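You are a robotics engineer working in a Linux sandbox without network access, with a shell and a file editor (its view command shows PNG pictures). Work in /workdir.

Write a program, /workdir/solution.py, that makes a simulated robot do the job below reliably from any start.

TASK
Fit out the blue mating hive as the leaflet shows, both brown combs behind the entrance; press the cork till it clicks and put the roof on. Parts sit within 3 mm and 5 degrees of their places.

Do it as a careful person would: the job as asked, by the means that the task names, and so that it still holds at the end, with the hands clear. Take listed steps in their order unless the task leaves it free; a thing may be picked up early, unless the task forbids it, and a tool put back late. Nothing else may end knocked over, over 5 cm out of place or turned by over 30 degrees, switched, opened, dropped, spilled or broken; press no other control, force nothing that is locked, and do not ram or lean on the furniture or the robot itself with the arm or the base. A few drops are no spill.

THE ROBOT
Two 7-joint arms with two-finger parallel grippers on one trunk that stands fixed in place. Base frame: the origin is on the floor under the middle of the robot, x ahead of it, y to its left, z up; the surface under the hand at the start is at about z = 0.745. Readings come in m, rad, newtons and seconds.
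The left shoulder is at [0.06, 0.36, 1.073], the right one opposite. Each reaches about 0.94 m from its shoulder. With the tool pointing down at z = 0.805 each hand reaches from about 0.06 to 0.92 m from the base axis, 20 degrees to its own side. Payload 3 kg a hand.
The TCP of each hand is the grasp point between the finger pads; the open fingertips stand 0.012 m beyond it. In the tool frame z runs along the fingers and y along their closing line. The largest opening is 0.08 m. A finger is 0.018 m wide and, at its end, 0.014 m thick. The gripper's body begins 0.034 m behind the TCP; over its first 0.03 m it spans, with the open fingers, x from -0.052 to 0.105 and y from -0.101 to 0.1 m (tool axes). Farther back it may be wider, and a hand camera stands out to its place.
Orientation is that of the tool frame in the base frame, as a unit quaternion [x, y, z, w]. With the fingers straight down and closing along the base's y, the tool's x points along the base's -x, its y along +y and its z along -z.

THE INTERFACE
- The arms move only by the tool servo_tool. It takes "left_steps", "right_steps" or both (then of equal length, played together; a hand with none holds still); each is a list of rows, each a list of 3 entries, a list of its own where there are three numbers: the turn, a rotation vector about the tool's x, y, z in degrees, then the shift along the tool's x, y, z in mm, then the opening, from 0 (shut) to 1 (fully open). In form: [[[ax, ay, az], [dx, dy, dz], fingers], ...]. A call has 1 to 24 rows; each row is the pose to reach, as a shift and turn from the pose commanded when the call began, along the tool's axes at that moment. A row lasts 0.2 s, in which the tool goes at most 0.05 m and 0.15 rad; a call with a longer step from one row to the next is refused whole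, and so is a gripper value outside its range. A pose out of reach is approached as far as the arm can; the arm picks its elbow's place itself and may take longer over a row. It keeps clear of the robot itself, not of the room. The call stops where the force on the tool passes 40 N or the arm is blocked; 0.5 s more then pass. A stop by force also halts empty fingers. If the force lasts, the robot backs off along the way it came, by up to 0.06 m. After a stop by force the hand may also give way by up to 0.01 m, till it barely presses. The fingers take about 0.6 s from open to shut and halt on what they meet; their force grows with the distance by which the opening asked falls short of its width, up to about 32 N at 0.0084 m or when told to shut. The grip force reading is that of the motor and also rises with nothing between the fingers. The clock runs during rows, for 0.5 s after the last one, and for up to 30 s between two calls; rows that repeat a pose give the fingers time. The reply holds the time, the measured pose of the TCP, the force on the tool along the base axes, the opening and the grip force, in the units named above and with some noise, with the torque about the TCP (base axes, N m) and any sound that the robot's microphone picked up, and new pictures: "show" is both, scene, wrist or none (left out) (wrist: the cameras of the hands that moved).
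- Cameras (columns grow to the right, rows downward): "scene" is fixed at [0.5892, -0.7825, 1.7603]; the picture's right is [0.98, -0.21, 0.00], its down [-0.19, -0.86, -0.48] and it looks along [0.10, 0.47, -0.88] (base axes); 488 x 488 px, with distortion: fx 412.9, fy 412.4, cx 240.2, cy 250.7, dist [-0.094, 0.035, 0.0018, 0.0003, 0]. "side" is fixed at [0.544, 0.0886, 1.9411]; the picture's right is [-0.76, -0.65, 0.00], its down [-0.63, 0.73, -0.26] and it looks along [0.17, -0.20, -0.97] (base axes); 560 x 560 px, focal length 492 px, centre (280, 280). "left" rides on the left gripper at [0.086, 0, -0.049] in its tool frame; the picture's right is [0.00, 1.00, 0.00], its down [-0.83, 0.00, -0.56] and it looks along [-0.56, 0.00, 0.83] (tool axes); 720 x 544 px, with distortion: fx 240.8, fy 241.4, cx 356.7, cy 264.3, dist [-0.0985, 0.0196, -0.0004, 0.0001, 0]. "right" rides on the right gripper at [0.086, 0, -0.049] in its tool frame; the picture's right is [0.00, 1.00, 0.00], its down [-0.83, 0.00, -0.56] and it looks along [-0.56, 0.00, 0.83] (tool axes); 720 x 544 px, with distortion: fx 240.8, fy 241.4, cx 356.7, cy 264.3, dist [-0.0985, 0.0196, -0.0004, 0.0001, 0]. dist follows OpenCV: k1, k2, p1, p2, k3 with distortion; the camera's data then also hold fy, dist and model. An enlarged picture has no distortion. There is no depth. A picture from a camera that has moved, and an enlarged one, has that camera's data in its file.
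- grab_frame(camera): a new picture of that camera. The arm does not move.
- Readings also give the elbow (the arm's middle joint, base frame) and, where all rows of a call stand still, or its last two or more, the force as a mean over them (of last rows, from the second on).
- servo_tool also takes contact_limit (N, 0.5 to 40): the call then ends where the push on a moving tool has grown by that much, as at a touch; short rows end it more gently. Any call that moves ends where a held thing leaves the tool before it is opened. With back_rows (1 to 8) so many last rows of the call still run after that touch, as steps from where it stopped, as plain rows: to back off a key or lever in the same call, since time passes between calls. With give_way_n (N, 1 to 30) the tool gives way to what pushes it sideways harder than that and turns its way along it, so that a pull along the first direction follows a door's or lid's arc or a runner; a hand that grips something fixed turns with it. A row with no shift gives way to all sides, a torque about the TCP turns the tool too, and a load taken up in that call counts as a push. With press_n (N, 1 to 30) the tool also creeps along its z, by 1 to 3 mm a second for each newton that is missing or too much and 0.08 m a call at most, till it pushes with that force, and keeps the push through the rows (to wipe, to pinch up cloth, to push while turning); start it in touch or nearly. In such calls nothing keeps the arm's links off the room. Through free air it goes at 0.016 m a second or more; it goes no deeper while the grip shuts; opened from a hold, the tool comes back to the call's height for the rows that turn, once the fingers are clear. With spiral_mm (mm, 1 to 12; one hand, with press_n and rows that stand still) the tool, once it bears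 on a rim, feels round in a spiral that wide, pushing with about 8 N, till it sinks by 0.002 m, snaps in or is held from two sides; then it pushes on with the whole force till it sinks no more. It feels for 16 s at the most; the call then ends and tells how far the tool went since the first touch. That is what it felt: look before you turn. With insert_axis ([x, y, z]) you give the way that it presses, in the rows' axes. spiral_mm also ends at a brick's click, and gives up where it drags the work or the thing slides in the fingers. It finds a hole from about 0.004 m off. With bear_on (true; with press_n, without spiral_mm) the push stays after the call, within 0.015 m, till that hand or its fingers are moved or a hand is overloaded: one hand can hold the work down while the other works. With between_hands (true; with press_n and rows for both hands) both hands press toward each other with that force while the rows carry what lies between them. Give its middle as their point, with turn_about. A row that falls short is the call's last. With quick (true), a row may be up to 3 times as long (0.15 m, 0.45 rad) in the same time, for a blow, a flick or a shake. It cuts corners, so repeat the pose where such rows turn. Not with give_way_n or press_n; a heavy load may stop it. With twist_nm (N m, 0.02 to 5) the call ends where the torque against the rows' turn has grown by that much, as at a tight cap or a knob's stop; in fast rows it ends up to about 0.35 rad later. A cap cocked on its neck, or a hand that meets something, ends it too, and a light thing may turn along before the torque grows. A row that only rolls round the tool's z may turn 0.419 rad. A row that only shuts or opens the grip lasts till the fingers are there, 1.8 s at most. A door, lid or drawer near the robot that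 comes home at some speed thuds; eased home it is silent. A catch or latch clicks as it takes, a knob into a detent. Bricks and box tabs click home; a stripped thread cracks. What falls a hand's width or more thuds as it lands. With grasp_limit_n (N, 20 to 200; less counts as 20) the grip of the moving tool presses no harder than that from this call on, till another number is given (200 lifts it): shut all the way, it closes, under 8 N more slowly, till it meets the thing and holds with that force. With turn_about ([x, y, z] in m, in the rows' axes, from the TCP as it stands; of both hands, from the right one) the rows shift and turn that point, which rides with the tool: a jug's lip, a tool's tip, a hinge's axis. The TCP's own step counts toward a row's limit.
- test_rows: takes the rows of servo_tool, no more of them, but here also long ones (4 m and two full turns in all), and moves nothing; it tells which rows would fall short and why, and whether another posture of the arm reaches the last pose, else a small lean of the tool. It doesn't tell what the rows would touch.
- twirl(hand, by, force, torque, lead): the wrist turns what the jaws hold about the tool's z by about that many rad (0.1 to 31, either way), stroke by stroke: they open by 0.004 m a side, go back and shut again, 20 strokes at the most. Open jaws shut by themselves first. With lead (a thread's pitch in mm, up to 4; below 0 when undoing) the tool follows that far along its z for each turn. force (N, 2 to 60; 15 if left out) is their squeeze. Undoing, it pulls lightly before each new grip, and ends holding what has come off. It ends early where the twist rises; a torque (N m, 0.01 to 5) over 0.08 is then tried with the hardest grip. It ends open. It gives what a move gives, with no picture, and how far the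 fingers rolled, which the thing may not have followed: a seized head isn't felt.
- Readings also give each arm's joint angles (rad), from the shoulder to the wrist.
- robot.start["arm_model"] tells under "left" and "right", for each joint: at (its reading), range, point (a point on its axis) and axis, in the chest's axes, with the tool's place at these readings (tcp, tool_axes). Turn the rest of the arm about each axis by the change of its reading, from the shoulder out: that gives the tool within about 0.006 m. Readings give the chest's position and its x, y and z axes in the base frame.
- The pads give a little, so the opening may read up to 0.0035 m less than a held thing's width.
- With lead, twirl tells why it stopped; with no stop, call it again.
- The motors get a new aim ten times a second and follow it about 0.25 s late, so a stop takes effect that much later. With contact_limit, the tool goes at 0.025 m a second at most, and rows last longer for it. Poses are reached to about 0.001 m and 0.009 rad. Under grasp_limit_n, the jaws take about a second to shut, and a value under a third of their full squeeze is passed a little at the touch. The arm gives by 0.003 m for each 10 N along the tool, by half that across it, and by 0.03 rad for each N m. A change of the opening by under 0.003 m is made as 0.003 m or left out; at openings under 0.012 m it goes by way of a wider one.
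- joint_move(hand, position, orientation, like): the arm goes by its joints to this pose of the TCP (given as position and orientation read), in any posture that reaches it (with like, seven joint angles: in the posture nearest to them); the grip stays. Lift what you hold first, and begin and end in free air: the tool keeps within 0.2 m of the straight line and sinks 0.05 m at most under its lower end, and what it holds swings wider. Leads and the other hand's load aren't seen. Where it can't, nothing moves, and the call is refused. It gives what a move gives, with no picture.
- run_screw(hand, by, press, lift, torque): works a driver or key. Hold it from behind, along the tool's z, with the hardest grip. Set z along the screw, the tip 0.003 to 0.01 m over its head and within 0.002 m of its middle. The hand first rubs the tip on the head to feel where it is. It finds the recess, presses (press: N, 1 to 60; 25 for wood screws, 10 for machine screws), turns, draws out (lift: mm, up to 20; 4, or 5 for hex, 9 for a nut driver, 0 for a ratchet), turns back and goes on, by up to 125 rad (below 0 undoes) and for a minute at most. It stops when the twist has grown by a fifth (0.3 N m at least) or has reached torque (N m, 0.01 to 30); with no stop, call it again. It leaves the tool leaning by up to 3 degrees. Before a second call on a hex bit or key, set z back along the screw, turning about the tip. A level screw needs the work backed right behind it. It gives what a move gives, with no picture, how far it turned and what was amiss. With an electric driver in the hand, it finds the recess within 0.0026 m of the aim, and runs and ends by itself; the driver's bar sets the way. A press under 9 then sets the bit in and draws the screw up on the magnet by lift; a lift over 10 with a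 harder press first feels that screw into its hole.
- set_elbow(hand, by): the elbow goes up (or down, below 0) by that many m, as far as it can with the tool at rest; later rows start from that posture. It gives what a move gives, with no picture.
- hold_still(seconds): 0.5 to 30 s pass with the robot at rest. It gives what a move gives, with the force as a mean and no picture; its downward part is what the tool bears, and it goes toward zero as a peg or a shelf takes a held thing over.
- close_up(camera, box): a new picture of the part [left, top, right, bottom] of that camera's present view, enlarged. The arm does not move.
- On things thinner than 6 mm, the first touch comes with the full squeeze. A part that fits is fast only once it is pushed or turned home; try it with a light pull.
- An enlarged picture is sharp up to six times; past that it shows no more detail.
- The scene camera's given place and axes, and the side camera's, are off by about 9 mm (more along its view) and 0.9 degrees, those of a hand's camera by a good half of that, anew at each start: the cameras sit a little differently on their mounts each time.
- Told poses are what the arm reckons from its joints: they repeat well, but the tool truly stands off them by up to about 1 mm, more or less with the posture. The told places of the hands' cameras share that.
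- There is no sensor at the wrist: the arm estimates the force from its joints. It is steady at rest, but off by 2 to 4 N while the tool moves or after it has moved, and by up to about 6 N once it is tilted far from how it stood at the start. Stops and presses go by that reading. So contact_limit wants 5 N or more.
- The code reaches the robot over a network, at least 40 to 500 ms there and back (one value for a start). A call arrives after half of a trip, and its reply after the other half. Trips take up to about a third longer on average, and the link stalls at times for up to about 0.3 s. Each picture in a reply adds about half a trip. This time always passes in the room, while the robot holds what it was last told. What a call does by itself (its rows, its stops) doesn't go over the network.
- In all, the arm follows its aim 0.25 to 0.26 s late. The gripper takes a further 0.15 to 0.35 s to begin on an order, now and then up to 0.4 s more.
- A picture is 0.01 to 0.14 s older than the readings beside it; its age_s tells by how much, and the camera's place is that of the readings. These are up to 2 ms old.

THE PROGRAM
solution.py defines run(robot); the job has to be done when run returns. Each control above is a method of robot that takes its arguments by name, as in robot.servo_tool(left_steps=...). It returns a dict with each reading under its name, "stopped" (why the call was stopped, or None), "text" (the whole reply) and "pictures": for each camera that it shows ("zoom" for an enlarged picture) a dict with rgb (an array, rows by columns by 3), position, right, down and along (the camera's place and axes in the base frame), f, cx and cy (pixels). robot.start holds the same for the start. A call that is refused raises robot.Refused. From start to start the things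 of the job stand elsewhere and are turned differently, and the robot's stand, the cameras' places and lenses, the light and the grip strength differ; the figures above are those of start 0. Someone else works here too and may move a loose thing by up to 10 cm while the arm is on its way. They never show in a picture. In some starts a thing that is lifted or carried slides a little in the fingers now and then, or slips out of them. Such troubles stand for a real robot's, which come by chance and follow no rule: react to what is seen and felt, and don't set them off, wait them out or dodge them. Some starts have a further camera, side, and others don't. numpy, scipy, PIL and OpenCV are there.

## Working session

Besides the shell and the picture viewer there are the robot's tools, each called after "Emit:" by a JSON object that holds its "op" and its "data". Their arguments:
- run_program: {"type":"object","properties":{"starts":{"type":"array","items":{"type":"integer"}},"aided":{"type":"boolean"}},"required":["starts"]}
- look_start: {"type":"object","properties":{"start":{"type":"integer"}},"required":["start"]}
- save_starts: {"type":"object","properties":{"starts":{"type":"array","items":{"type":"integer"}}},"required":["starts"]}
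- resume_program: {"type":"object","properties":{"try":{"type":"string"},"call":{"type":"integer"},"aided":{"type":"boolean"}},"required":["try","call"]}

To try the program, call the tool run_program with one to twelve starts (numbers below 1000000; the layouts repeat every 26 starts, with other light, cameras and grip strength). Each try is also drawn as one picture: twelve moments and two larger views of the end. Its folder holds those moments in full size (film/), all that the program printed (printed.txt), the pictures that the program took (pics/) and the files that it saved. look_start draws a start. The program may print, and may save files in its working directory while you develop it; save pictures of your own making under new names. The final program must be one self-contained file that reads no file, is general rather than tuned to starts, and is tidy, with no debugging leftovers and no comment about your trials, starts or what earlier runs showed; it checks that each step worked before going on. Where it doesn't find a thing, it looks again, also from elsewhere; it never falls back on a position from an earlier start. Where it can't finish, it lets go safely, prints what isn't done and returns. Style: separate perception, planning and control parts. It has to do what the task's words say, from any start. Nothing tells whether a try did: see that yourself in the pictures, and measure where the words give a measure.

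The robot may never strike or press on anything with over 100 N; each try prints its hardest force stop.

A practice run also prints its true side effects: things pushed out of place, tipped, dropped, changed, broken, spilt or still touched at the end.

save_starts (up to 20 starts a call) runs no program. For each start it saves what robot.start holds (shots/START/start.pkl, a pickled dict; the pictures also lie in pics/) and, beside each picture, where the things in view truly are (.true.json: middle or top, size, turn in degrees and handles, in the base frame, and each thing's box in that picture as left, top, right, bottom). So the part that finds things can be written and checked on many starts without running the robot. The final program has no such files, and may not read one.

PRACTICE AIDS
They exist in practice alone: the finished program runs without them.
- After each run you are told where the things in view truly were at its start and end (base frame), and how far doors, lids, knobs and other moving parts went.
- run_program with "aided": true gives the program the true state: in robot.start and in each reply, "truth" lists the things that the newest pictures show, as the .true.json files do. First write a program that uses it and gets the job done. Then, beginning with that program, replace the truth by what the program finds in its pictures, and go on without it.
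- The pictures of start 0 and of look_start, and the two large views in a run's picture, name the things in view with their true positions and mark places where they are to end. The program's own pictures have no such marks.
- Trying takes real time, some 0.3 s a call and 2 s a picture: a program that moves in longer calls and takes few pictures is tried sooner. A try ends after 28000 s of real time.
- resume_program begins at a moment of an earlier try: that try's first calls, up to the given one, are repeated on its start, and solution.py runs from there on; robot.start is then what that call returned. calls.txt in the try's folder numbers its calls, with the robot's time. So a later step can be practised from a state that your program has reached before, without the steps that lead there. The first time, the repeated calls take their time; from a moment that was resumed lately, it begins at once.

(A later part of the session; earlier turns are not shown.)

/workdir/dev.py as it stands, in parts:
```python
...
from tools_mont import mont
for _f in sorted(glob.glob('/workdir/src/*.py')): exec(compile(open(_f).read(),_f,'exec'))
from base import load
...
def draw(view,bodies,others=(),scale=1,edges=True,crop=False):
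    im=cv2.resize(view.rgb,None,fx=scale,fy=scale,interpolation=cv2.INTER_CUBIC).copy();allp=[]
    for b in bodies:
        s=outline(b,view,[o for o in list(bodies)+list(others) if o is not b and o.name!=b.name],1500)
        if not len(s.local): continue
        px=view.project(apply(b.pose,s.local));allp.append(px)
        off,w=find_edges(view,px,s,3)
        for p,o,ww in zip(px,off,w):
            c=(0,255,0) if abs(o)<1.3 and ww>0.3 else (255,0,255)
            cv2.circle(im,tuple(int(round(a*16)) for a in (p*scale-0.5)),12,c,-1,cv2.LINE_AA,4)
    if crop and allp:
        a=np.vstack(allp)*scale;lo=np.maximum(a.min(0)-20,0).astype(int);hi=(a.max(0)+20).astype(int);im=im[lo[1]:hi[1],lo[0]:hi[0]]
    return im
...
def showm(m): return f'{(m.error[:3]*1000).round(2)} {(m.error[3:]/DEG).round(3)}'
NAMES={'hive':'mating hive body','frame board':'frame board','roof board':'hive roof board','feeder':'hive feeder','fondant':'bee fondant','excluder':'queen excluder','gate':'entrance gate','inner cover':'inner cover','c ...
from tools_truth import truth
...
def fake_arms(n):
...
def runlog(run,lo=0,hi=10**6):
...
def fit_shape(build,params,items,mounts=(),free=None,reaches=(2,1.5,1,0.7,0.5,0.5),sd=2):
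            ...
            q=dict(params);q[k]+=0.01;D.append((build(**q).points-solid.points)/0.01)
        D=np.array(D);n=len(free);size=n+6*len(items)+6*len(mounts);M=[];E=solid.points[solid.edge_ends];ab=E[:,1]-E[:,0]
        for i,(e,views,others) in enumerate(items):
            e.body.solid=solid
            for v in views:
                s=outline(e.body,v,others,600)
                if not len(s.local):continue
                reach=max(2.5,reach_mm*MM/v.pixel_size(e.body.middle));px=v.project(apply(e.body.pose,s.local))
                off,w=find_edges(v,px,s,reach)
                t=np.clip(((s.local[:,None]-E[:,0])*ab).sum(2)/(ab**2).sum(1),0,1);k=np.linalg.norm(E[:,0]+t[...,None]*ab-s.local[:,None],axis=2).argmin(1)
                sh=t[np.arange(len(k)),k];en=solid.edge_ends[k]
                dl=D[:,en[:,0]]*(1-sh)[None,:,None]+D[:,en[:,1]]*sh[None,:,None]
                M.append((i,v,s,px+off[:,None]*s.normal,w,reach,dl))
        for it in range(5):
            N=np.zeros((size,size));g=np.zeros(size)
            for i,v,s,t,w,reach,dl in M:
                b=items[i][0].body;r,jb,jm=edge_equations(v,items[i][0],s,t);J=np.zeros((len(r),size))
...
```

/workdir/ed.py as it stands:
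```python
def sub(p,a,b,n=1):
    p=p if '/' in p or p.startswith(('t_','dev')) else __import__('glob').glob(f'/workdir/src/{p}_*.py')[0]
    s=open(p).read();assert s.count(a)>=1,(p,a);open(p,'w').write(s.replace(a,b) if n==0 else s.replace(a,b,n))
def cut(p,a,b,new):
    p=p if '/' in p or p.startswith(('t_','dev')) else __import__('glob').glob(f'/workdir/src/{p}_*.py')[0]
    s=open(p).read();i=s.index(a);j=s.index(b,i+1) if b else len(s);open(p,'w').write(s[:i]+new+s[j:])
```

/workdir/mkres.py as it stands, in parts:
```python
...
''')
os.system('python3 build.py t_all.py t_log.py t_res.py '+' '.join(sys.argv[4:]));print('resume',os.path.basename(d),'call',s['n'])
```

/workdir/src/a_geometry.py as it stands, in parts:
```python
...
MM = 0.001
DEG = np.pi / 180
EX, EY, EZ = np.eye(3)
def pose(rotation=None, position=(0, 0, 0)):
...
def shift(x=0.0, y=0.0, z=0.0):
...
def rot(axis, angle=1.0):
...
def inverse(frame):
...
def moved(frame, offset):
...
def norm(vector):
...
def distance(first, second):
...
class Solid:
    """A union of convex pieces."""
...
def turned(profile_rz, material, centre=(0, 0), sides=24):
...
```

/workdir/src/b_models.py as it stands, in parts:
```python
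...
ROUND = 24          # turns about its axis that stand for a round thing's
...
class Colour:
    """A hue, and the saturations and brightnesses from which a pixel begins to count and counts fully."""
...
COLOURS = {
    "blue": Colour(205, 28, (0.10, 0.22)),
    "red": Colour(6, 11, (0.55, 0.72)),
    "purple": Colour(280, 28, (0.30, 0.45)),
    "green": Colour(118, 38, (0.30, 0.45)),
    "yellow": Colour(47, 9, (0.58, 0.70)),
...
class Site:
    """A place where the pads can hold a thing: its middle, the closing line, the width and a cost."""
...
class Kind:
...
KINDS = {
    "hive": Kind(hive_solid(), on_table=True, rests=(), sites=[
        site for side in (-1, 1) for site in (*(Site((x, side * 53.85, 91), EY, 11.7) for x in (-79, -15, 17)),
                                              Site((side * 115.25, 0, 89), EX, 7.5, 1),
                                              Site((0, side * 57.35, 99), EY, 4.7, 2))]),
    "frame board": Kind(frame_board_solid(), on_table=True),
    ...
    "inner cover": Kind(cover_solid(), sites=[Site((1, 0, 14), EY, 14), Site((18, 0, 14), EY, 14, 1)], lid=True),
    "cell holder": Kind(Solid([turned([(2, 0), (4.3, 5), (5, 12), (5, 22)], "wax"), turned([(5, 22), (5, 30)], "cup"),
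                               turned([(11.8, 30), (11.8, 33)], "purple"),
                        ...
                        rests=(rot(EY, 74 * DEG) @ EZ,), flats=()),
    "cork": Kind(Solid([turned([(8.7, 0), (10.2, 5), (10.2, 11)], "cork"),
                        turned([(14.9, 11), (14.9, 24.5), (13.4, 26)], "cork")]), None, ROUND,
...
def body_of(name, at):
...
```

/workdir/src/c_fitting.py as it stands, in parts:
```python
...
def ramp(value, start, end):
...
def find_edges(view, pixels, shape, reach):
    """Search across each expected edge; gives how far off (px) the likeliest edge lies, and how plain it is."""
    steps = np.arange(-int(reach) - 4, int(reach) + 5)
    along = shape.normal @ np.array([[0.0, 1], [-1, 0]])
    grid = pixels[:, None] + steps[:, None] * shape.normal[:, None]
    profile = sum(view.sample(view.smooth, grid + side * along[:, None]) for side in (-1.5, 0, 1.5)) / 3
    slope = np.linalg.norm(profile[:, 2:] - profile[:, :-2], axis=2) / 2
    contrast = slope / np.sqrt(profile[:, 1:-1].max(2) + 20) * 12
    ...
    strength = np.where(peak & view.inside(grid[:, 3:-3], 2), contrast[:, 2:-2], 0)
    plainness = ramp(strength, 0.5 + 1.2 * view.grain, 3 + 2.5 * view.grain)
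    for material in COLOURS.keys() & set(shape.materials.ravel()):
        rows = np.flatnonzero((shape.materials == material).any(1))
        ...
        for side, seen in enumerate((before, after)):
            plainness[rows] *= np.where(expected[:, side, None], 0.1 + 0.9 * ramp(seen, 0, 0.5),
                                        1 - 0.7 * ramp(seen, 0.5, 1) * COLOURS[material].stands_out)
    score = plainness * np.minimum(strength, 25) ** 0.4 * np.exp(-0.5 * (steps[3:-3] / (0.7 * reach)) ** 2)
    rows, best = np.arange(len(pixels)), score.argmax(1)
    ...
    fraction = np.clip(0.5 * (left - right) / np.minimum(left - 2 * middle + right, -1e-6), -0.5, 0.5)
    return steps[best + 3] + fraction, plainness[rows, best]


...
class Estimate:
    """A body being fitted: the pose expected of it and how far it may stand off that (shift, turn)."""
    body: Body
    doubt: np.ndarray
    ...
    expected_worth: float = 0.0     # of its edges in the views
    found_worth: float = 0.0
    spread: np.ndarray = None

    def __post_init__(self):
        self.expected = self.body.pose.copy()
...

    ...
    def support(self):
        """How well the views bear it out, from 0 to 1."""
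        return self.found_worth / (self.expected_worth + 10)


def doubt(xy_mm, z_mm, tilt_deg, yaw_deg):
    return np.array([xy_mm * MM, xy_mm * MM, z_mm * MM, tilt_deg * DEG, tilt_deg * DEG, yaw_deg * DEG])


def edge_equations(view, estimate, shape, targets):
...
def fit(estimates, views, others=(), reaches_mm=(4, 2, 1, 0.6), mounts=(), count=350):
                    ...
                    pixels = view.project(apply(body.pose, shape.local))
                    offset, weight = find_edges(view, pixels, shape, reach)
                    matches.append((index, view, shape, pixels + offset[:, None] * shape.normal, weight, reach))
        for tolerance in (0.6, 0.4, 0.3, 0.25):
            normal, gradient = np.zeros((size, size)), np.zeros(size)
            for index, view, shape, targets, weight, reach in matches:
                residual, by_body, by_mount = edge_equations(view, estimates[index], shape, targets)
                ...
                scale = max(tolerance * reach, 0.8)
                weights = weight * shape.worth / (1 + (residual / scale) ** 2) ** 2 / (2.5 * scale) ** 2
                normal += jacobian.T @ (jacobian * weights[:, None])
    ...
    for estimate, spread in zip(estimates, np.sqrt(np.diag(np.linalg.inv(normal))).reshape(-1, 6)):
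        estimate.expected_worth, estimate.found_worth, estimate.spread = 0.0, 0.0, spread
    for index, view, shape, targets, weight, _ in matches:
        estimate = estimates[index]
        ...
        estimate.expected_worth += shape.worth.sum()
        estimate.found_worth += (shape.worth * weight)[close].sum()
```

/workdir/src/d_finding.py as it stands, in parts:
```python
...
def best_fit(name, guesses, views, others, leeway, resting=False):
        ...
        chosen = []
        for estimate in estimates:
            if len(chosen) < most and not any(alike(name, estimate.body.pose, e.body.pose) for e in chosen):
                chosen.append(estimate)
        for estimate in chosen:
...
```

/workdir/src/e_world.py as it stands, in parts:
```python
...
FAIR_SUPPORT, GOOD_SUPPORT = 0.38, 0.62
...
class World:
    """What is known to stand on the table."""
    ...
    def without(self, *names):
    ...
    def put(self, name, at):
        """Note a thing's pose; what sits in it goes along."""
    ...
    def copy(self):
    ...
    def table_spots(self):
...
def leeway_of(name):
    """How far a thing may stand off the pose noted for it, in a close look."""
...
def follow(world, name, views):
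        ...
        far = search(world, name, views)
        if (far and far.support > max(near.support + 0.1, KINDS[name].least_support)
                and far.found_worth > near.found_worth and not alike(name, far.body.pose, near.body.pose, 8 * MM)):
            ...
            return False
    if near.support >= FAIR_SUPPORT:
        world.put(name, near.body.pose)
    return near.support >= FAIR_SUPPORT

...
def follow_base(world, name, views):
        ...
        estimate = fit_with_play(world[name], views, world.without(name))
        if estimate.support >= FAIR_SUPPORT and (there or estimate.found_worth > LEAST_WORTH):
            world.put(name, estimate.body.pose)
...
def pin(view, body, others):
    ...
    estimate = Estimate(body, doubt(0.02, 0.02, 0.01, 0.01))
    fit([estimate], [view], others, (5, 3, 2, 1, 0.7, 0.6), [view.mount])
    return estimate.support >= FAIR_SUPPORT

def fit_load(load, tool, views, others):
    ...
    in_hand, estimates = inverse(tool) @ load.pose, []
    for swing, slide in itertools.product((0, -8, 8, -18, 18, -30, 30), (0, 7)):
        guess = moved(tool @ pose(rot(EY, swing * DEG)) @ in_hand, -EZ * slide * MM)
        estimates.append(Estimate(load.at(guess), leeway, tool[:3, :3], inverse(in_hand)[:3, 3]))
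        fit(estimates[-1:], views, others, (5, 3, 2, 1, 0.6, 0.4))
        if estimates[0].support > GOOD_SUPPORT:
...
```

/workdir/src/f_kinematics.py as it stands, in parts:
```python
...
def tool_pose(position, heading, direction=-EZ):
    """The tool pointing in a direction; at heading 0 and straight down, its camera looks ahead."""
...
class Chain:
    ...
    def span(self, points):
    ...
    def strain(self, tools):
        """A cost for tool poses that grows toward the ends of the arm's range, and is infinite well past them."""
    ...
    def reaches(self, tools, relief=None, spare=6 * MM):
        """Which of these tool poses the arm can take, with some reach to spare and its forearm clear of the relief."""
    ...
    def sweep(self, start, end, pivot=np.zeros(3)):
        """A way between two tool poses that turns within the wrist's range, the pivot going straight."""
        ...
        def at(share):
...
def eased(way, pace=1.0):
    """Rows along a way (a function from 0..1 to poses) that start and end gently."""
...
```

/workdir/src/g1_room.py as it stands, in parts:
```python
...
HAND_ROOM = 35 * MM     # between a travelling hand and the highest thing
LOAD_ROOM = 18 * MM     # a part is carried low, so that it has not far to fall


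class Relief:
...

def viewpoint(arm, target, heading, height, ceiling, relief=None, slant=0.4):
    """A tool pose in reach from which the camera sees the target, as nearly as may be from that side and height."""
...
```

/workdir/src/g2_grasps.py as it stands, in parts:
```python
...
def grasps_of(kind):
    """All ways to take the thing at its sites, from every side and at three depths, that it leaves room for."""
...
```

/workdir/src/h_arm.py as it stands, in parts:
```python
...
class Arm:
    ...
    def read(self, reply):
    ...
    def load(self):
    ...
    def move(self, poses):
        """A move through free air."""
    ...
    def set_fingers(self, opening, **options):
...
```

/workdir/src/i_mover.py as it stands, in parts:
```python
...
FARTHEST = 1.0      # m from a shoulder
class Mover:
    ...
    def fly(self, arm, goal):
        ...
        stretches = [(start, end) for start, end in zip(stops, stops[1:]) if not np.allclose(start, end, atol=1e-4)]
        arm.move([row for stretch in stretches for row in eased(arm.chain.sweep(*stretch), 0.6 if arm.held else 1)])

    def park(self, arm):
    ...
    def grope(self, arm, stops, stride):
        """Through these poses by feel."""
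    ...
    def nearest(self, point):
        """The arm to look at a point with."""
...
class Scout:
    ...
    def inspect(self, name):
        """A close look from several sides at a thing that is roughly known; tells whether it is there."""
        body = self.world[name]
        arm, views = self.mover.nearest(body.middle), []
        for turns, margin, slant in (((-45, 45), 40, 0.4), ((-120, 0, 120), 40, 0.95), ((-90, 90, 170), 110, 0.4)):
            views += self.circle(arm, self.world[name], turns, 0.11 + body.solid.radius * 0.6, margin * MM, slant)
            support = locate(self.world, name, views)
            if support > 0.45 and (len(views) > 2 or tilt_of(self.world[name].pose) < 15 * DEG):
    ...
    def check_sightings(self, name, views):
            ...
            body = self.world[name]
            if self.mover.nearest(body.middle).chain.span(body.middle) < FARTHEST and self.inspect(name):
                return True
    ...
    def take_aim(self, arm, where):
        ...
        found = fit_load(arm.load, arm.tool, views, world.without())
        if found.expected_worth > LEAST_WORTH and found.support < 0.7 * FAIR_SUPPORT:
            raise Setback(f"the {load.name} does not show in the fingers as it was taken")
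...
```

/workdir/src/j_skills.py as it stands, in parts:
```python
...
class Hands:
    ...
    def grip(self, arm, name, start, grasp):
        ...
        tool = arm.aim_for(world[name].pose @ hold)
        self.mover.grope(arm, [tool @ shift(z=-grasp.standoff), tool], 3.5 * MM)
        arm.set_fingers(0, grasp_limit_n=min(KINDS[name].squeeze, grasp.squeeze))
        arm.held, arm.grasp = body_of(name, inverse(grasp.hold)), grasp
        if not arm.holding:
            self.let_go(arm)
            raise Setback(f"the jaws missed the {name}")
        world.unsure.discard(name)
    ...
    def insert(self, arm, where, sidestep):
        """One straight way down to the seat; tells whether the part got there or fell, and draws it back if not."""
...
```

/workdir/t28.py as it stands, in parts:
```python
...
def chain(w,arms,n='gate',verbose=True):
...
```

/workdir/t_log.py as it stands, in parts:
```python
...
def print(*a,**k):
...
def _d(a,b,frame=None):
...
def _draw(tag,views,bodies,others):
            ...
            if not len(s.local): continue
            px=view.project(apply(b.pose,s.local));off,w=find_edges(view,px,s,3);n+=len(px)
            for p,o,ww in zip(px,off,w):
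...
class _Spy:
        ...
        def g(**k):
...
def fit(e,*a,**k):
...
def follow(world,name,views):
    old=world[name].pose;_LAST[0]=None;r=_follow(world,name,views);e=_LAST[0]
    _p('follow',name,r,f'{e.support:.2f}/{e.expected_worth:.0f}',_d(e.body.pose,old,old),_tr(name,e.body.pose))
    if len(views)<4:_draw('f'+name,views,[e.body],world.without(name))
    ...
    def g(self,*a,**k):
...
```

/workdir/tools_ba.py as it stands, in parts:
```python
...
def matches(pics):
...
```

```bash
cd /workdir; rm -rf /tmp/src_bak6; cp -r src /tmp/src_bak6; cat > /tmp/e1.py <<'EOF'
import sys; sys.path.insert(0,'/workdir')
from ed import *
cut('b','    "cell holder": Kind(Solid([turned','    "cork": Kind(','''    "cell holder": Kind(Solid([turned([(2, 0), (3.6, 2.2), (4.5, 5.5), (5, 12), (5, 21)], "wax"),
                               turned([(5.2, 21), (5.2, 30)], "cup"), turned([(12, 30), (12, 33)], "purple"),
                               turned([(7, 33), (7, 45), (6, 46)], "purple")]), "purple", ROUND,
                        [Site((0, 0, 43.5), EX, 14, step=90), Site((0, 0, 41), EX, 14, 0.3, step=7.5),
                         Site((0, 0, 41), EX, 14, 2.3, 4.4, 7.5), Site((0, 0, 31.5), EX, 24, 3)],
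                        rests=(rot(EY, 74 * DEG) @ EZ,), flats=()),
''')
sub('b','Colour(280, 28, (0.30, 0.45))','Colour(293, 38, (0.30, 0.45))')
# colour-blind evidence
sub('c','''    """Search across each expected edge; gives how far off (px) the likeliest edge lies, and how plain it is."""''',
'''    """For each expected edge: how far off (px) the likeliest edge lies, how plain it is, and how right its colours."""''')
sub('c','''    plainness = ramp(strength, 0.5 + 1.2 * view.grain, 3 + 2.5 * view.grain)
''','''    plainness, tint = ramp(strength, 0.5 + 1.2 * view.grain, 3 + 2.5 * view.grain), np.ones(strength.shape)
''')
sub('c','''            plainness[rows] *= np.where(expected[:, side, None], 0.1 + 0.9 * ramp(seen, 0, 0.5),
                                        1 - 0.7 * ramp(seen, 0.5, 1) * COLOURS[material].stands_out)
    score = plainness * np.minimum''','''            tint[rows] *= np.where(expected[:, side, None], 0.1 + 0.9 * ramp(seen, 0, 0.5),
                                   1 - 0.7 * ramp(seen, 0.5, 1) * COLOURS[material].stands_out)
    score = plainness * tint * np.minimum''')
sub('c','return steps[best + 3] + fraction, plainness[rows, best]','return steps[best + 3] + fraction, plainness[rows, best], tint[rows, best]')
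sub('c','''    found_worth: float = 0.0
    spread: np.ndarray = None
''','''    found_worth: float = 0.0
    bare_worth: float = 0.0         # the same, whatever the colours beside the edges
    spread: np.ndarray = None
''')
sub('c','''        return self.found_worth / (self.expected_worth + 10)
''','''        return self.found_worth / (self.expected_worth + 10)

    @property
    def assent(self):
        """Like support, for a pose known beforehand: there a full outline also counts in light that spoils colours."""
        return max(self.support, 0.58 * self.bare_worth / (self.expected_worth + 10))
''')
sub('c','''                    offset, weight = find_edges(view, pixels, shape, reach)
                    matches.append((index, view, shape, pixels + offset[:, None] * shape.normal, weight, reach))
''','''                    offset, *weights = find_edges(view, pixels, shape, reach)
                    matches.append((index, view, shape, pixels + offset[:, None] * shape.normal, *weights, reach))
''')
sub('c','for index, view, shape, targets, weight, reach in matches:','for index, view, shape, targets, plainness, tint, reach in matches:')
sub('c','weights = weight * shape.worth / (1','weights = plainness * tint * shape.worth / (1')
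sub('c','''        estimate.expected_worth, estimate.found_worth, estimate.spread = 0.0, 0.0, spread
    for index, view, shape, targets, weight, _ in matches:''','''        estimate.expected_worth, estimate.found_worth, estimate.bare_worth, estimate.spread = 0.0, 0.0, 0.0, spread
    for index, view, shape, targets, plainness, tint, _ in matches:''')
sub('c','''        estimate.found_worth += (shape.worth * weight)[close].sum()''','''        estimate.found_worth += (shape.worth * plainness * tint)[close].sum()
        estimate.bare_worth += (shape.worth * plainness)[close].sum()''')
sub('t_log.py','off,w=find_edges(view,px,s,3);','off,w,tt=find_edges(view,px,s,3);w=w*tt;')
sub('dev.py','off,w=find_edges(view,px,s,3)','off,w,tt=find_edges(view,px,s,3);w=w*tt')
sub('dev.py','off,w=find_edges(v,px,s,reach)','off,w,tt=find_edges(v,px,s,reach);w=w*tt')
EOF
python3 /tmp/e1.py; grep -n "spread" src/*.py; ls runs | tail -20; ls runs/037_start46 | head -20; cat t36.py | head -40
```

```text
src/b_models.py:14:    spread: float
src/c_fitting.py:17:    return (ramp(off, colour.spread * 1.3, colour.spread * 0.8) * ramp(hsv[..., 1], *colour.saturation)
src/c_fitting.py:202:    spread: np.ndarray = None
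src/c_fitting.py:284:    for estimate, spread in zip(estimates, np.sqrt(np.diag(np.linalg.inv(normal))).reshape(-1, 6)):
src/c_fitting.py:285:        estimate.expected_worth, estimate.found_worth, estimate.bare_worth, estimate.spread = 0.0, 0.0, 0.0, spread
src/g1_room.py:68:        spread = np.linalg.norm(points[..., None, :2] - taken, axis=-1) / (45 * MM)
src/g1_room.py:69:        return np.exp(-spread ** 2 / 2).sum(-1) * (4 / 45) ** 2 / (2 * np.pi)
src/g4_tight.py:75:            spread = np.multiply.outer(opening / 2, EY)
src/g4_tight.py:76:            for depths, offset in ((self.palm, 0), (self.fingers[0], -spread), (self.fingers[1], spread)):
036_start17
036_start18
036_start19
036_start20
036_start21
036_start22
036_start23
036_start24
037_start25
037_start39
037_start40
037_start41
037_start42
037_start43
037_start44
037_start45
037_start46
037_start47
037_start48
037_start49
calls.txt
film
film.png
joints.pkl
log.pkl
o026_ffeeder.jpg
o028_ffeeder.jpg
o035_fhive.jpg
o035_hfeeder.jpg
o037_hfeeder.jpg
o043_fhive.jpg
o043_sfeeder.jpg
o045_fhive.jpg
o045_sfeeder.jpg
o047_fhive.jpg
o047_sfeeder.jpg
o049_ffondant.jpg
o051_ffondant.jpg
o058_fhive.jpg
o058_hfondant.jpg
from dev import *
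from multiprocessing import Pool
def fresh(w):
    t=w.copy();t.table=None;return t
def a14():
    for s,n,sets in ((14,371,[(372,378),(394,405)]),(15,315,[(316,320),(338,349)]),(19,334,[(339,343)])):
        V,ms=runlog(f'036_start{s}',n-1,sets[-1][1])
        w=fresh(V[n].world);settle(w,'inner cover',LEAFLET['inner cover']);old=w['inner cover'].pose
        print(s,'follow_base',follow_base(w,'inner cover',[V[n]]),((w['inner cover'].pose-old)[:3,3]*1000).round(1))
        for lo,hi in sets:
            vs=[v for k,v in V.items() if lo<=k<=hi];w2=w.copy();t=time.time()
            print('   locate',len(vs),'%.2f'%locate(w2,'hive',vs),show(w2['hive'].pose),'%.0fs'%(time.time()-t))
            w2=w.copy();w2.put('hive',moved(w['hive'].pose@pose(rot(EZ,.2)),np.array([.04,-.05,0])));t=time.time()
            print('   displaced','%.2f'%locate(w2,'hive',vs),show(w2['hive'].pose),'%.0fs'%(time.time()-t))
def a20():
    for s,n,rng in((20,276,(277,284)),(19,286,(287,294)),(13,360,None),(24,321,None)):
        V,ms=runlog(f'036_start{s}',n-1,n+10)
        w=fresh(V[n].world);settle(w,'inner cover',LEAFLET['inner cover'])
        print(s,'sits',sits(w,'cork',LEAFLET['cork'],[V[n]],.5),offset_of('cork',w['cork'].pose,w.goal(LEAFLET['cork'])))
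    V,ms=runlog('036_start20',277,284);w=fresh(V[284].world);print('locate',locate(w,'cork',[V[282],V[284]]),w.bases.get('cork'),w['cork'].middle)
def stands():
    for s in range(13,25):
        V,ms=runlog(f'036_start{s}',0,60);ks=sorted(V);vs=[V[k] for k in ks[:5]];w=fresh(V[ks[11]].world);out=[]
        for name in SURVEY_ORDER:
            if w.bases.get(name)=='frame board':
                b=best_fit(name,[w[name].pose],vs,w.without(name),leeway_of(name));out.append(f'{name[:4]} {b.support:.2f}/{b.found_worth:.0f}')
        print(s,' '.join(out))
def call(f): globals()[f]();sys.stdout.flush()
if __name__=='__main__':
    with Pool(2) as p:p.map(call,['a14','a20','stands'],1)
```

```bash
cd /workdir; cat > /tmp/e2.py <<'EOF'
import sys; sys.path.insert(0,'/workdir')
from ed import *
sub('c','''    spread: np.ndarray = None
''','')
sub('c','''    for estimate, spread in zip(estimates, np.sqrt(np.diag(np.linalg.inv(normal))).reshape(-1, 6)):
        estimate.expected_worth, estimate.found_worth, estimate.bare_worth, estimate.spread = 0.0, 0.0, 0.0, spread
''','''    for estimate in estimates:
        estimate.expected_worth = estimate.found_worth = estimate.bare_worth = 0.0
''')
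EOF
python3 /tmp/e2.py
cat > t45.py <<'EOF'
from dev import *
from multiprocessing import Pool
import re
def one(s):
    rng=np.random.default_rng(s);run=f'037_start{s}'
    files=[(int(m[1]),m[2]) for f in sorted(os.listdir('runs/'+run)) if (m:=re.match(r'o(\d+)_f(.*)\.jpg',f))]
    files=[f for f in files if f[0]<420 and (f[1]!='hive' or rng.random()<0.25)]
    out=[]
    for lo in range(0,420,105):
        part=[f for f in files if lo<=f[0]<lo+105]
        if not part: continue
        V,ms=runlog(run,lo,lo+104)
        for n,tag in part:
            v=V[n];name=next((k for k in v.world.bodies if k.replace(' ','')==tag),None)
            if not name: continue
            w=v.world;at=w[name].pose
            for k in range(2):
                if k:
                    a=rng.uniform(0,7);d=rng.uniform(0.015,0.08);c=w[name].middle
                    at2=shift(*(c+d*np.array([np.cos(a),np.sin(a),0])))@pose(rot(EZ,rng.uniform(-.3,.3)))@shift(*-c)@at
                else: at2=at
                w2=w.copy();w2.put(name,at2)
                e=Estimate(body_of(name,at2),leeway_of(name));fit([e],[v],w2.without(name),(6,4,2,1,.6,.5))
                if e.expected_worth>40: out.append((s,n,name,k,e.support,e.bare_worth/(e.expected_worth+10),e.expected_worth,norm(e.body.middle-w[name].middle)))
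            v.__dict__.pop('slopes',None)
        del V
    return out
if __name__=='__main__':
    with Pool(2) as p:R=sum(p.map(one,[25,39,40,41,42,43,44,45,46,47,48,49],1),[])
    pickle.dump(R,open('v/assent.pkl','wb'))
    for kind in ['hive','feeder','fondant','excluder','brown','yellow','gate','inner','cell','cork','roof']:
        for k in (0,1):
            r=np.array([(x[4],x[5]) for x in R if x[2].startswith(kind) and x[3]==k and (k==0 or x[7]>0.01)])
            if len(r):print(kind,'true ' if k==0 else 'false',len(r),'support',np.percentile(r[:,0],[0,10,50,90,100]).round(2),'bare',np.percentile(r[:,1],[0,10,50,90,100]).round(2))
    print([(x[0],x[1],x[2],round(x[4],2),round(x[5],2)) for x in R if x[3]==0 and x[4]<0.42])
EOF
export OMP_NUM_THREADS=1 OPENBLAS_NUM_THREADS=1; time python3 t45.py
```

```text
hive true  118 support [0.25 0.48 0.75 0.85 0.96] bare [0.48 0.82 0.88 0.93 0.98]
hive false 120 support [0.   0.02 0.06 0.15 0.57] bare [0.   0.08 0.16 0.29 0.66]
feeder true  25 support [0.06 0.5  0.63 0.76 0.82] bare [0.11 0.8  0.87 0.9  0.92]
feeder false 25 support [0.02 0.03 0.09 0.17 0.41] bare [0.07 0.1  0.17 0.25 0.44]
fondant true  26 support [0.01 0.64 0.92 0.96 0.96] bare [0.12 0.78 0.94 0.96 0.96]
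fondant false 26 support [0.01 0.01 0.03 0.11 0.22] bare [0.02 0.05 0.14 0.22 0.29]
excluder true  24 support [0.58 0.64 0.77 0.86 0.89] bare [0.71 0.79 0.85 0.89 0.93]
excluder false 24 support [0.   0.01 0.02 0.18 0.25] bare [0.02 0.08 0.18 0.29 0.39]
brown true  48 support [0.64 0.66 0.73 0.77 0.82] bare [0.64 0.66 0.73 0.77 0.82]
brown false 48 support [0.04 0.09 0.15 0.3  0.43] bare [0.05 0.11 0.18 0.32 0.46]
yellow true  74 support [0.5  0.59 0.77 0.85 0.91] bare [0.61 0.76 0.83 0.89 0.92]
yellow false 74 support [0.   0.01 0.03 0.13 0.45] bare [0.05 0.08 0.14 0.25 0.46]
gate true  64 support [0.41 0.58 0.79 0.87 0.92] bare [0.72 0.8  0.86 0.93 0.95]
gate false 62 support [0.   0.   0.01 0.07 0.26] bare [0.   0.03 0.13 0.25 0.31]
inner true  24 support [0.17 0.77 0.83 0.9  0.93] bare [0.17 0.77 0.83 0.9  0.93]
inner false 24 support [0.02 0.07 0.12 0.16 0.36] bare [0.02 0.07 0.12 0.16 0.36]
cell true  34 support [0.08 0.66 0.86 0.93 0.95] bare [0.23 0.88 0.93 0.96 0.97]
cell false 33 support [0.   0.01 0.03 0.13 0.24] bare [0.   0.02 0.1  0.26 0.3 ]
cork true  18 support [0.65 0.76 0.83 0.9  0.92] bare [0.73 0.76 0.83 0.9  0.92]
cork false 18 support [0.04 0.07 0.11 0.27 0.38] bare [0.04 0.07 0.12 0.27 0.38]
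roof true  24 support [0.68 0.74 0.82 0.89 0.92] bare [0.69 0.74 0.83 0.89 0.92]
roof false 24 support [0.03 0.04 0.11 0.18 0.41] bare [0.03 0.04 0.11 0.18 0.41]
[(25, 342, 'hive', np.float64(0.33), np.float64(0.49)), (25, 348, 'hive', np.float64(0.39), np.float64(0.71)), (25, 350, 'hive', np.float64(0.34), np.float64(0.89)), (46, 215, 'inner cover', np.float64(0.17), np.float64(0.17)), (46, 349, 'hive', np.float64(0.34), np.float64(0.82)), (46, 359, 'hive', np.float64(0.34), np.float64(0.85)), (46, 389, 'hive', np.float64(0.32), np.float64(0.84)), (46, 399, 'hive', np.float64(0.34), np.float64(0.88)), (46, 401, 'hive', np.float64(0.37), np.float64(0.87)), (46, 411, 'hive', np.float64(0.37), np.float64(0.85)), (47, 288, 'gate', np.float64(0.41), np.float64(0.94)), (47, 385, 'hive', np.float64(0.25), np.float64(0.48)), (47, 393, 'hive', np.float64(0.41), np.float64(0.59)), (48, 41, 'feeder', np.float64(0.06), np.float64(0.11)), (48, 316, 'cell holder', np.float64(0.08), np.float64(0.23)), (49, 72, 'fondant', np.float64(0.01), np.float64(0.12)), (49, 370, 'gate', np.float64(0.42), np.float64(0.87))]
real	0m53.782s
user	1m29.652s
sys	0m1.608s
```

```bash
cd /workdir; cat > /tmp/e3.py <<'EOF'
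import sys; sys.path.insert(0,'/workdir')
from ed import *
sub('e','''far.support > max(near.support + 0.1, KINDS[name].least_support)''','''far.support > max(near.assent + 0.1, KINDS[name].least_support)''')
sub('e','''    if near.support >= FAIR_SUPPORT:
        world.put(name, near.body.pose)
    return near.support >= FAIR_SUPPORT''','''    if near.assent >= FAIR_SUPPORT:
        world.put(name, near.body.pose)
    return near.assent >= FAIR_SUPPORT''')
sub('e','''        if estimate.support >= FAIR_SUPPORT and (there or''','''        if estimate.assent >= FAIR_SUPPORT and (there or''')
sub('e','''[view.mount])
    return estimate.support >= FAIR_SUPPORT''','''[view.mount])
    return estimate.assent >= FAIR_SUPPORT''')
sub('i','found.support < 0.7 * FAIR_SUPPORT','found.assent < 0.7 * FAIR_SUPPORT')
cut('e','''    for swing, slide in itertools.product((0, -8''','''        fit(estimates[-1:]''','''    swings = [moved(tool @ pose(rot(EY, swing * DEG)) @ in_hand, -EZ * slide * MM)
              for swing, slide in itertools.product((0, -8, 8, -18, 18, -30, 30), (0, 7))]
    slides = [tool @ shift(*way * 7 * MM) @ in_hand for way in (EX, -EX, EZ, -EZ)]
    for guess in swings + slides:
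        estimates.append(Estimate(load.at(guess), leeway, tool[:3, :3], inverse(in_hand)[:3, 3]))
''')
# far decoys
sub('i','''        arm, views = self.mover.nearest(body.middle), []
''','''        arm, views = self.mover.nearest(body.middle), []
        if min(each.chain.span(body.middle) for each in self.mover.arms) > FARTHEST:
            return False
''')
sub('i','''            if self.mover.nearest(body.middle).chain.span(body.middle) < FARTHEST and self.inspect(name):''','''            if self.inspect(name):''')
# wedged things
sub('j','''        self.mover.grope(arm, [tool @ shift(z=-grasp.standoff), tool], 3.5 * MM)
        arm.set_fingers(0,''','''        try:
            self.mover.grope(arm, [tool @ shift(z=-grasp.standoff), tool], 3.5 * MM)
        except Setback:
            arm.set_fingers(grasp.opening + 6 * MM)     # frees whatever is wedged between them
            raise
        arm.set_fingers(0,''')
# loads keep away from the table's edge
sub('g1','''def viewpoint(arm,''','''def bent_inward(chain, way, line_x):
    """A way that bends away from the table's front edge, toward a line across the table, as far as the arm allows."""
    def bent(depth, share):
        tool = way(share)
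        return moved(tool, EX * np.clip(line_x - tool[0, 3], 0, depth * np.sin(np.pi * share).clip(0) ** 0.8))

    for depth in np.array([0.3, 0.15]) * distance(way(0), way(1)):
        tools = np.array([bent(depth, share) for share in np.linspace(0.1, 0.9, 9)])
        if depth > 15 * MM and chain.reaches(tools, spare=30 * MM).all() and np.isfinite(chain.strain(tools)).all():
            return functools.partial(bent, depth)
    return way


def viewpoint(arm,''')
sub('i','''        arm.move([row for stretch in stretches for row in eased(arm.chain.sweep(*stretch), 0.6 if arm.held else 1)])
''','''        ways = [arm.chain.sweep(*stretch) for stretch in stretches]
        if arm.held:
            ways = [bent_inward(arm.chain, way, self.world.table_spots()[:, 0].min() + INWARD) for way in ways]
        arm.move([row for way in ways for row in eased(way, 0.6 if arm.held else 1)])
''')
EOF
python3 /tmp/e3.py; python3 - <<'EOF'
import pickle,glob,numpy as np
exec(open('/workdir/dev.py').read())
for f in sorted(glob.glob('runs/03[67]*/snaps.pkl')):
    S=pickle.load(open(f,'rb'));w=World();s=S['feeder'];w.table=s['table'];sp=w.table_spots()
    print(f[5:16],sp[:,0].min().round(3),sp[:,0].max().round(3),' '.join(f"{n[:4]} {s['poses'][n][0,3]:.2f}" for n in('hive','feeder','fondant','gate','cork','cell holder','excluder') if n in s['poses']))
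EOF
```

```text
036_start13 0.645 0.975 hive 0.72 feed 0.68 fond 0.71 gate 0.64 cork 0.74 cell 0.74 excl 0.85
036_start14 0.615 0.93 hive 0.70 feed 0.66 fond 0.66 gate 0.57 cork 0.70 cell 0.70 excl 0.81
036_start15 0.555 0.93 hive 0.66 feed 0.68 fond 0.66 gate 0.59 cork 0.69 cell 0.69 excl 0.80
036_start16 0.6 0.93 hive 0.74 feed 0.65 fond 0.63 gate 0.61 cork 0.67 cell 0.68 excl 0.78
036_start17 0.66 0.975 hive 0.75 feed 0.71 fond 0.67 gate 0.64 cork 0.73 cell 0.76 excl 0.84
036_start18 0.6 0.93 hive 0.69 feed 0.69 fond 0.68 gate 0.62 cork 0.67 cell 0.68 excl 0.78
036_start19 0.66 0.99 hive 0.71 feed 0.68 fond 0.71 gate 0.67 cork 0.73 cell 0.72 excl 0.84
036_start20 0.6 0.915 hive 0.70 feed 0.66 fond 0.63 gate 0.62 cork 0.68 cell 0.68 excl 0.79
036_start21 0.645 0.99 hive 0.71 feed 0.71 fond 0.70 gate 0.67 cork 0.73 cell 0.70 excl 0.84
036_start22 0.645 0.975 hive 0.71 feed 0.70 fond 0.70 gate 0.68 cork 0.72 cell 0.71 excl 0.83
036_start23 0.6 0.885 hive 0.69 feed 0.65 fond 0.65 gate 0.61 cork 0.68 cell 0.68 excl 0.79
036_start24 0.585 0.93 hive 0.70 feed 0.66 fond 0.64 gate 0.60 cork 0.66 cell 0.67 excl 0.77
037_start25 0.6 0.93 hive 0.68 feed 0.64 fond 0.66 gate 0.62 cork 0.69 cell 0.69 excl 0.80
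037_start39 0.645 0.975 hive 0.72 feed 0.68 fond 0.71 gate 0.64 cork 0.74 cell 0.74 excl 0.85
037_start40 0.615 0.93 hive 0.69 feed 0.66 fond 0.66 gate 0.57 cork 0.70 cell 0.71 excl 0.80
037_start41 0.555 0.93 hive 0.65 feed 0.64 fond 0.66 gate 0.59 cork 0.69 cell 0.69 excl 0.80
037_start42 0.6 0.93 hive 0.74 feed 0.65 fond 0.63 gate 0.61 cork 0.67 cell 0.68 excl 0.78
037_start43 0.66 0.975 hive 0.75 feed 0.71 fond 0.67 gate 0.64 cork 0.74 cell 0.76 excl 0.84
037_start44 0.6 0.93 hive 0.69 feed 0.69 fond 0.68 gate 0.62 cork 0.68 cell 0.68 excl 0.78
037_start45 0.66 0.99 hive 0.72 feed 0.68 fond 0.71 gate 0.67 cork 0.74 cell 0.72 excl 0.85
037_start46 0.6 0.915 hive 0.70 feed 0.66 fond 0.63 gate 0.62 cork 0.69 cell 0.69 excl 0.79
037_start47 0.645 0.99 hive 0.70 feed 0.71 fond 0.70 gate 0.67 cork 0.73 cell 0.70 excl 0.84
037_start48 0.645 0.975 hive 0.71 feed 0.70 fond 0.69 gate 0.68 cork 0.72 cell 0.72 excl 0.83
037_start49 0.6 0.885 hive 0.69 feed 0.64 fond 0.65 gate 0.61 cork 0.68 cell 0.68 excl 0.79
```

```bash
cd /workdir; cat t38.py; export OMP_NUM_THREADS=1 OPENBLAS_NUM_THREADS=1; python3 t38.py 2>&1 | tail -40
```

```text
import glob,re,pickle,numpy as np
for d in sorted(glob.glob('runs/0[23]*')):
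    try: T=open(d+'/printed.txt',errors='ignore').read().split('\n');J={n:a for n,_,_,a in pickle.load(open(d+'/joints.pkl','rb'))}
    except Exception: continue
    for i,l in enumerate(T):
        m=re.match(r'\[(\d+) \d+s\] +reply stopped in row \d+ \((\w+) hand\): the held thing left',l)
        if not m or int(m[1]) not in J: continue
        p=np.array(J[int(m[1])][m[2]=='right'][0])*1000;name=T[i+1].split(':')[0] if not T[i+1].startswith('[') else '?'
        r=None
        for k in T[i+1:i+30]:
            q=re.search(r'locate '+name+r' (0\.[5-9]\d) ([a-z ]*)\[ *(-?\d+)\. +(-?\d+)\. +(-?\d+)\.\]',k)
            if q: r=np.array(q.groups()[2:],float);b=q[2];break
        print(d[5:],name,p.round(),None if r is None else ((r-p)[:2].round(),r[2],b))
026_start0 yellow frame 2 [ 761. -269.  958.] (array([193.,  81.]), np.float64(753.0), ' ')
026_start0 ? [ 596. -287.  778.] None
029_start0 yellow frame 2 [ 761. -271.  959.] (array([212.,  81.]), np.float64(753.0), ' ')
031_start0 yellow frame 2 [ 642. -566.  898.] (array([43., 53.]), np.float64(765.0), ' ')
032_start2 ? [ 703. -293.  772.] None
033_start1 roof [857. 112. 912.] (array([0., 0.]), np.float64(788.0), ' ')
033_start4 fondant [ 641. -570.  944.] (array([ 31., -50.]), np.float64(775.0), ' ')
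033_start4 yellow frame 1 [ 794. -526.  870.] (array([1., 0.]), np.float64(804.0), 'frame board ')
035_start26 feeder [ 670. -116.  958.] (array([-152.,  246.]), np.float64(794.0), ' ')
035_start30 cork [ 731. -274.  906.] (array([-27., -72.]), np.float64(761.0), ' ')
036_start14 yellow frame 2 [ 799. -537.  935.] (array([2., 0.]), np.float64(807.0), 'frame board ')
036_start14 cell holder [ 706.  171. 1064.] None
036_start15 brown comb 2 [ 795. -639.  939.] (array([1., 0.]), np.float64(805.0), 'frame board ')
036_start15 brown comb 2 [ 795. -640.  932.] (array([2., 2.]), np.float64(806.0), 'frame board ')
036_start15 cell holder [ 685. -310. 1010.] None
036_start19 cork [ 667. -421. 1087.] None
036_start24 yellow frame 1 [ 778. -417.  863.] (array([-0.,  0.]), np.float64(805.0), 'frame board ')
036_start24 yellow frame 1 [ 778. -418.  869.] (array([-0.,  0.]), np.float64(806.0), 'frame board ')
037_start40 yellow frame 2 [ 801. -495.  895.] (array([0., 0.]), np.float64(804.0), 'frame board ')
037_start40 ? [ 693. -186.  862.] None
037_start40 roof [828. 212. 892.] (array([-3., -6.]), np.float64(787.0), ' ')
037_start49 fondant [ 616. -172.  926.] None
037_start49 gate [ 686. -208.  913.] (array([ 58., -14.]), np.float64(749.0), ' ')
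```

View /workdir/start0/pics/000_scene.png

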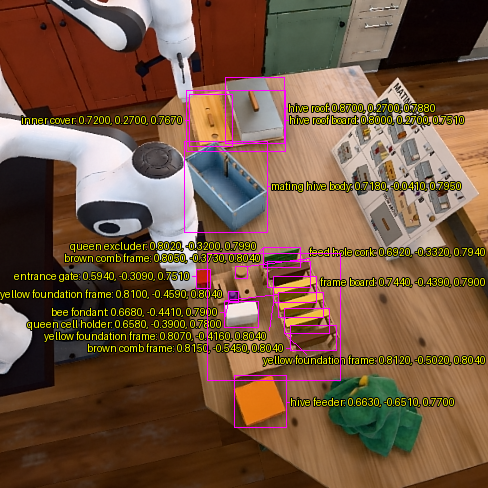

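```bash
cd /workdir; cat > /tmp/e4.py <<'EOF'
import sys; sys.path.insert(0,'/workdir')
from ed import *
sub('g1','''LOAD_ROOM = 18 * MM     # a part is carried low, so that it has not far to fall
''','''LOAD_ROOM = 18 * MM     # a part is carried low, so that it has not far to fall
INWARD = 0.11           # and this far behind the front of the known table top, so that it would land on it
''')
cut('g1','def bent_inward(','    def bent(','''def bent_inward(world, chain, way):
    """A way that bends off the table's front edge, as far as the arm allows."""
    line_x = world.table_spots()[:, 0].min() + INWARD

''')
sub('i','bent_inward(arm.chain, way, self.world.table_spots()[:, 0].min() + INWARD)','bent_inward(self.world, arm.chain, way)')
sub('t_log.py',"""f'{e.support:.2f}/{e.expected_worth:.0f}',_d(e.body.pose,old,old)""","""f'{e.support:.2f}/{e.expected_worth:.0f} a{e.assent:.2f}',_d(e.body.pose,old,old)""")
EOF
python3 /tmp/e4.py; sed -n '/^def bent_inward/,/^def viewpoint/p' src/g1_room.py; cat > t46.py <<'EOF'
from dev import *
S=pickle.load(open('runs/037_start49/snaps.pkl','rb'))['fondant'];w=World();w.table=S['table'];A=fake_arms(49)
a=tool_pose((0.64,-0.45,0.93),0);b=tool_pose((0.63,0.02,0.93),1.0)
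for arm in A:
    way=bent_inward(w,arm.chain,arm.chain.sweep(a,b));R=eased(way,0.6);P=np.array([r[:3,3] for r in R])
    print(arm.side,len(R),(P[:,0]*1000).round(),np.linalg.norm(np.diff(P,axis=0),axis=1).max())
n=len(grasps_of(KINDS['cell holder']));print(n, sorted({(round(g.width*1000),round(g.opening*1000,1)) for g in grasps_of(KINDS['cell holder'])}))
import collections;print(collections.Counter((round(g.opening*1000,1),round(np.degrees(np.arccos(-g.hold[2,2])))) for g in grasps_of(KINDS['cell holder'])))
EOF
python3 t46.py; cp -r src /tmp/src_new; cp /tmp/src_bak6/b_models.py src/; python3 t46.py | tail -2; cp /tmp/src_new/b_models.py src/; rm -rf /tmp/src_new
```

```text
def bent_inward(world, chain, way):
    """A way that bends off the table's front edge, as far as the arm allows."""
    line_x = world.table_spots()[:, 0].min() + INWARD

    def bent(depth, share):
        tool = way(share)
        return moved(tool, EX * np.clip(line_x - tool[0, 3], 0, depth * np.sin(np.pi * share).clip(0) ** 0.8))

    for depth in np.array([0.3, 0.15]) * distance(way(0), way(1)):
        tools = np.array([bent(depth, share) for share in np.linspace(0.1, 0.9, 9)])
        if depth > 15 * MM and chain.reaches(tools, spare=30 * MM).all() and np.isfinite(chain.strain(tools)).all():
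            return functools.partial(bent, depth)
    return way


def viewpoint(arm, target, heading, height, ceiling, relief=None, slant=0.4):
left 20 [640. 639. 639. 638. 638. 637. 637. 636. 636. 635. 634. 634. 633. 633. 632. 632. 631. 631. 630. 630.] 0.026117020607873718
right 30 [650. 664. 682. 697. 710. 710. 710. 710. 710. 710. 710. 710. 710. 710. 710. 710. 710. 710. 710. 710. 710. 710. 710. 710. 704. 689. 673. 655. 640. 630.] 0.02481423070657158
224 [(14, 18.4), (14, 23.0), (24, 33.0)]
Counter({(23.0, 90): 12, (33.0, 90): 12, (33.0, 105): 12, (33.0, 120): 12, (33.0, 135): 12, (33.0, 150): 12, (33.0, 165): 12, (33.0, 75): 12, (33.0, 60): 12, (33.0, 45): 12, (33.0, 30): 12, (33.0, 15): 12, (23.0, 0): 8, (23.0, 8): 8, (18.4, 8): 8, (33.0, 180): 6, (33.0, 0): 6, (23.0, 45): 4, (23.0, 38): 4, (23.0, 30): 4, (23.0, 15): 4, (18.4, 45): 4, (18.4, 38): 4, (18.4, 30): 4, (18.4, 15): 4, (18.4, 0): 4, (23.0, 23): 2, (23.0, 22): 2, (18.4, 23): 2, (18.4, 22): 2})
224 [(13, 18.0), (13, 22.4), (24, 32.6)]
Counter({(22.4, 90): 12, (32.6, 90): 12, (32.6, 105): 12, (32.6, 120): 12, (32.6, 135): 12, (32.6, 150): 12, (32.6, 165): 12, (32.6, 75): 12, (32.6, 60): 12, (32.6, 45): 12, (32.6, 30): 12, (32.6, 15): 12, (22.4, 0): 8, (22.4, 8): 8, (18.0, 8): 8, (32.6, 180): 6, (32.6, 0): 6, (22.4, 45): 4, (22.4, 38): 4, (22.4, 30): 4, (22.4, 15): 4, (18.0, 45): 4, (18.0, 38): 4, (18.0, 30): 4, (18.0, 15): 4, (18.0, 0): 4, (22.4, 23): 2, (22.4, 22): 2, (18.0, 23): 2, (18.0, 22): 2})
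```

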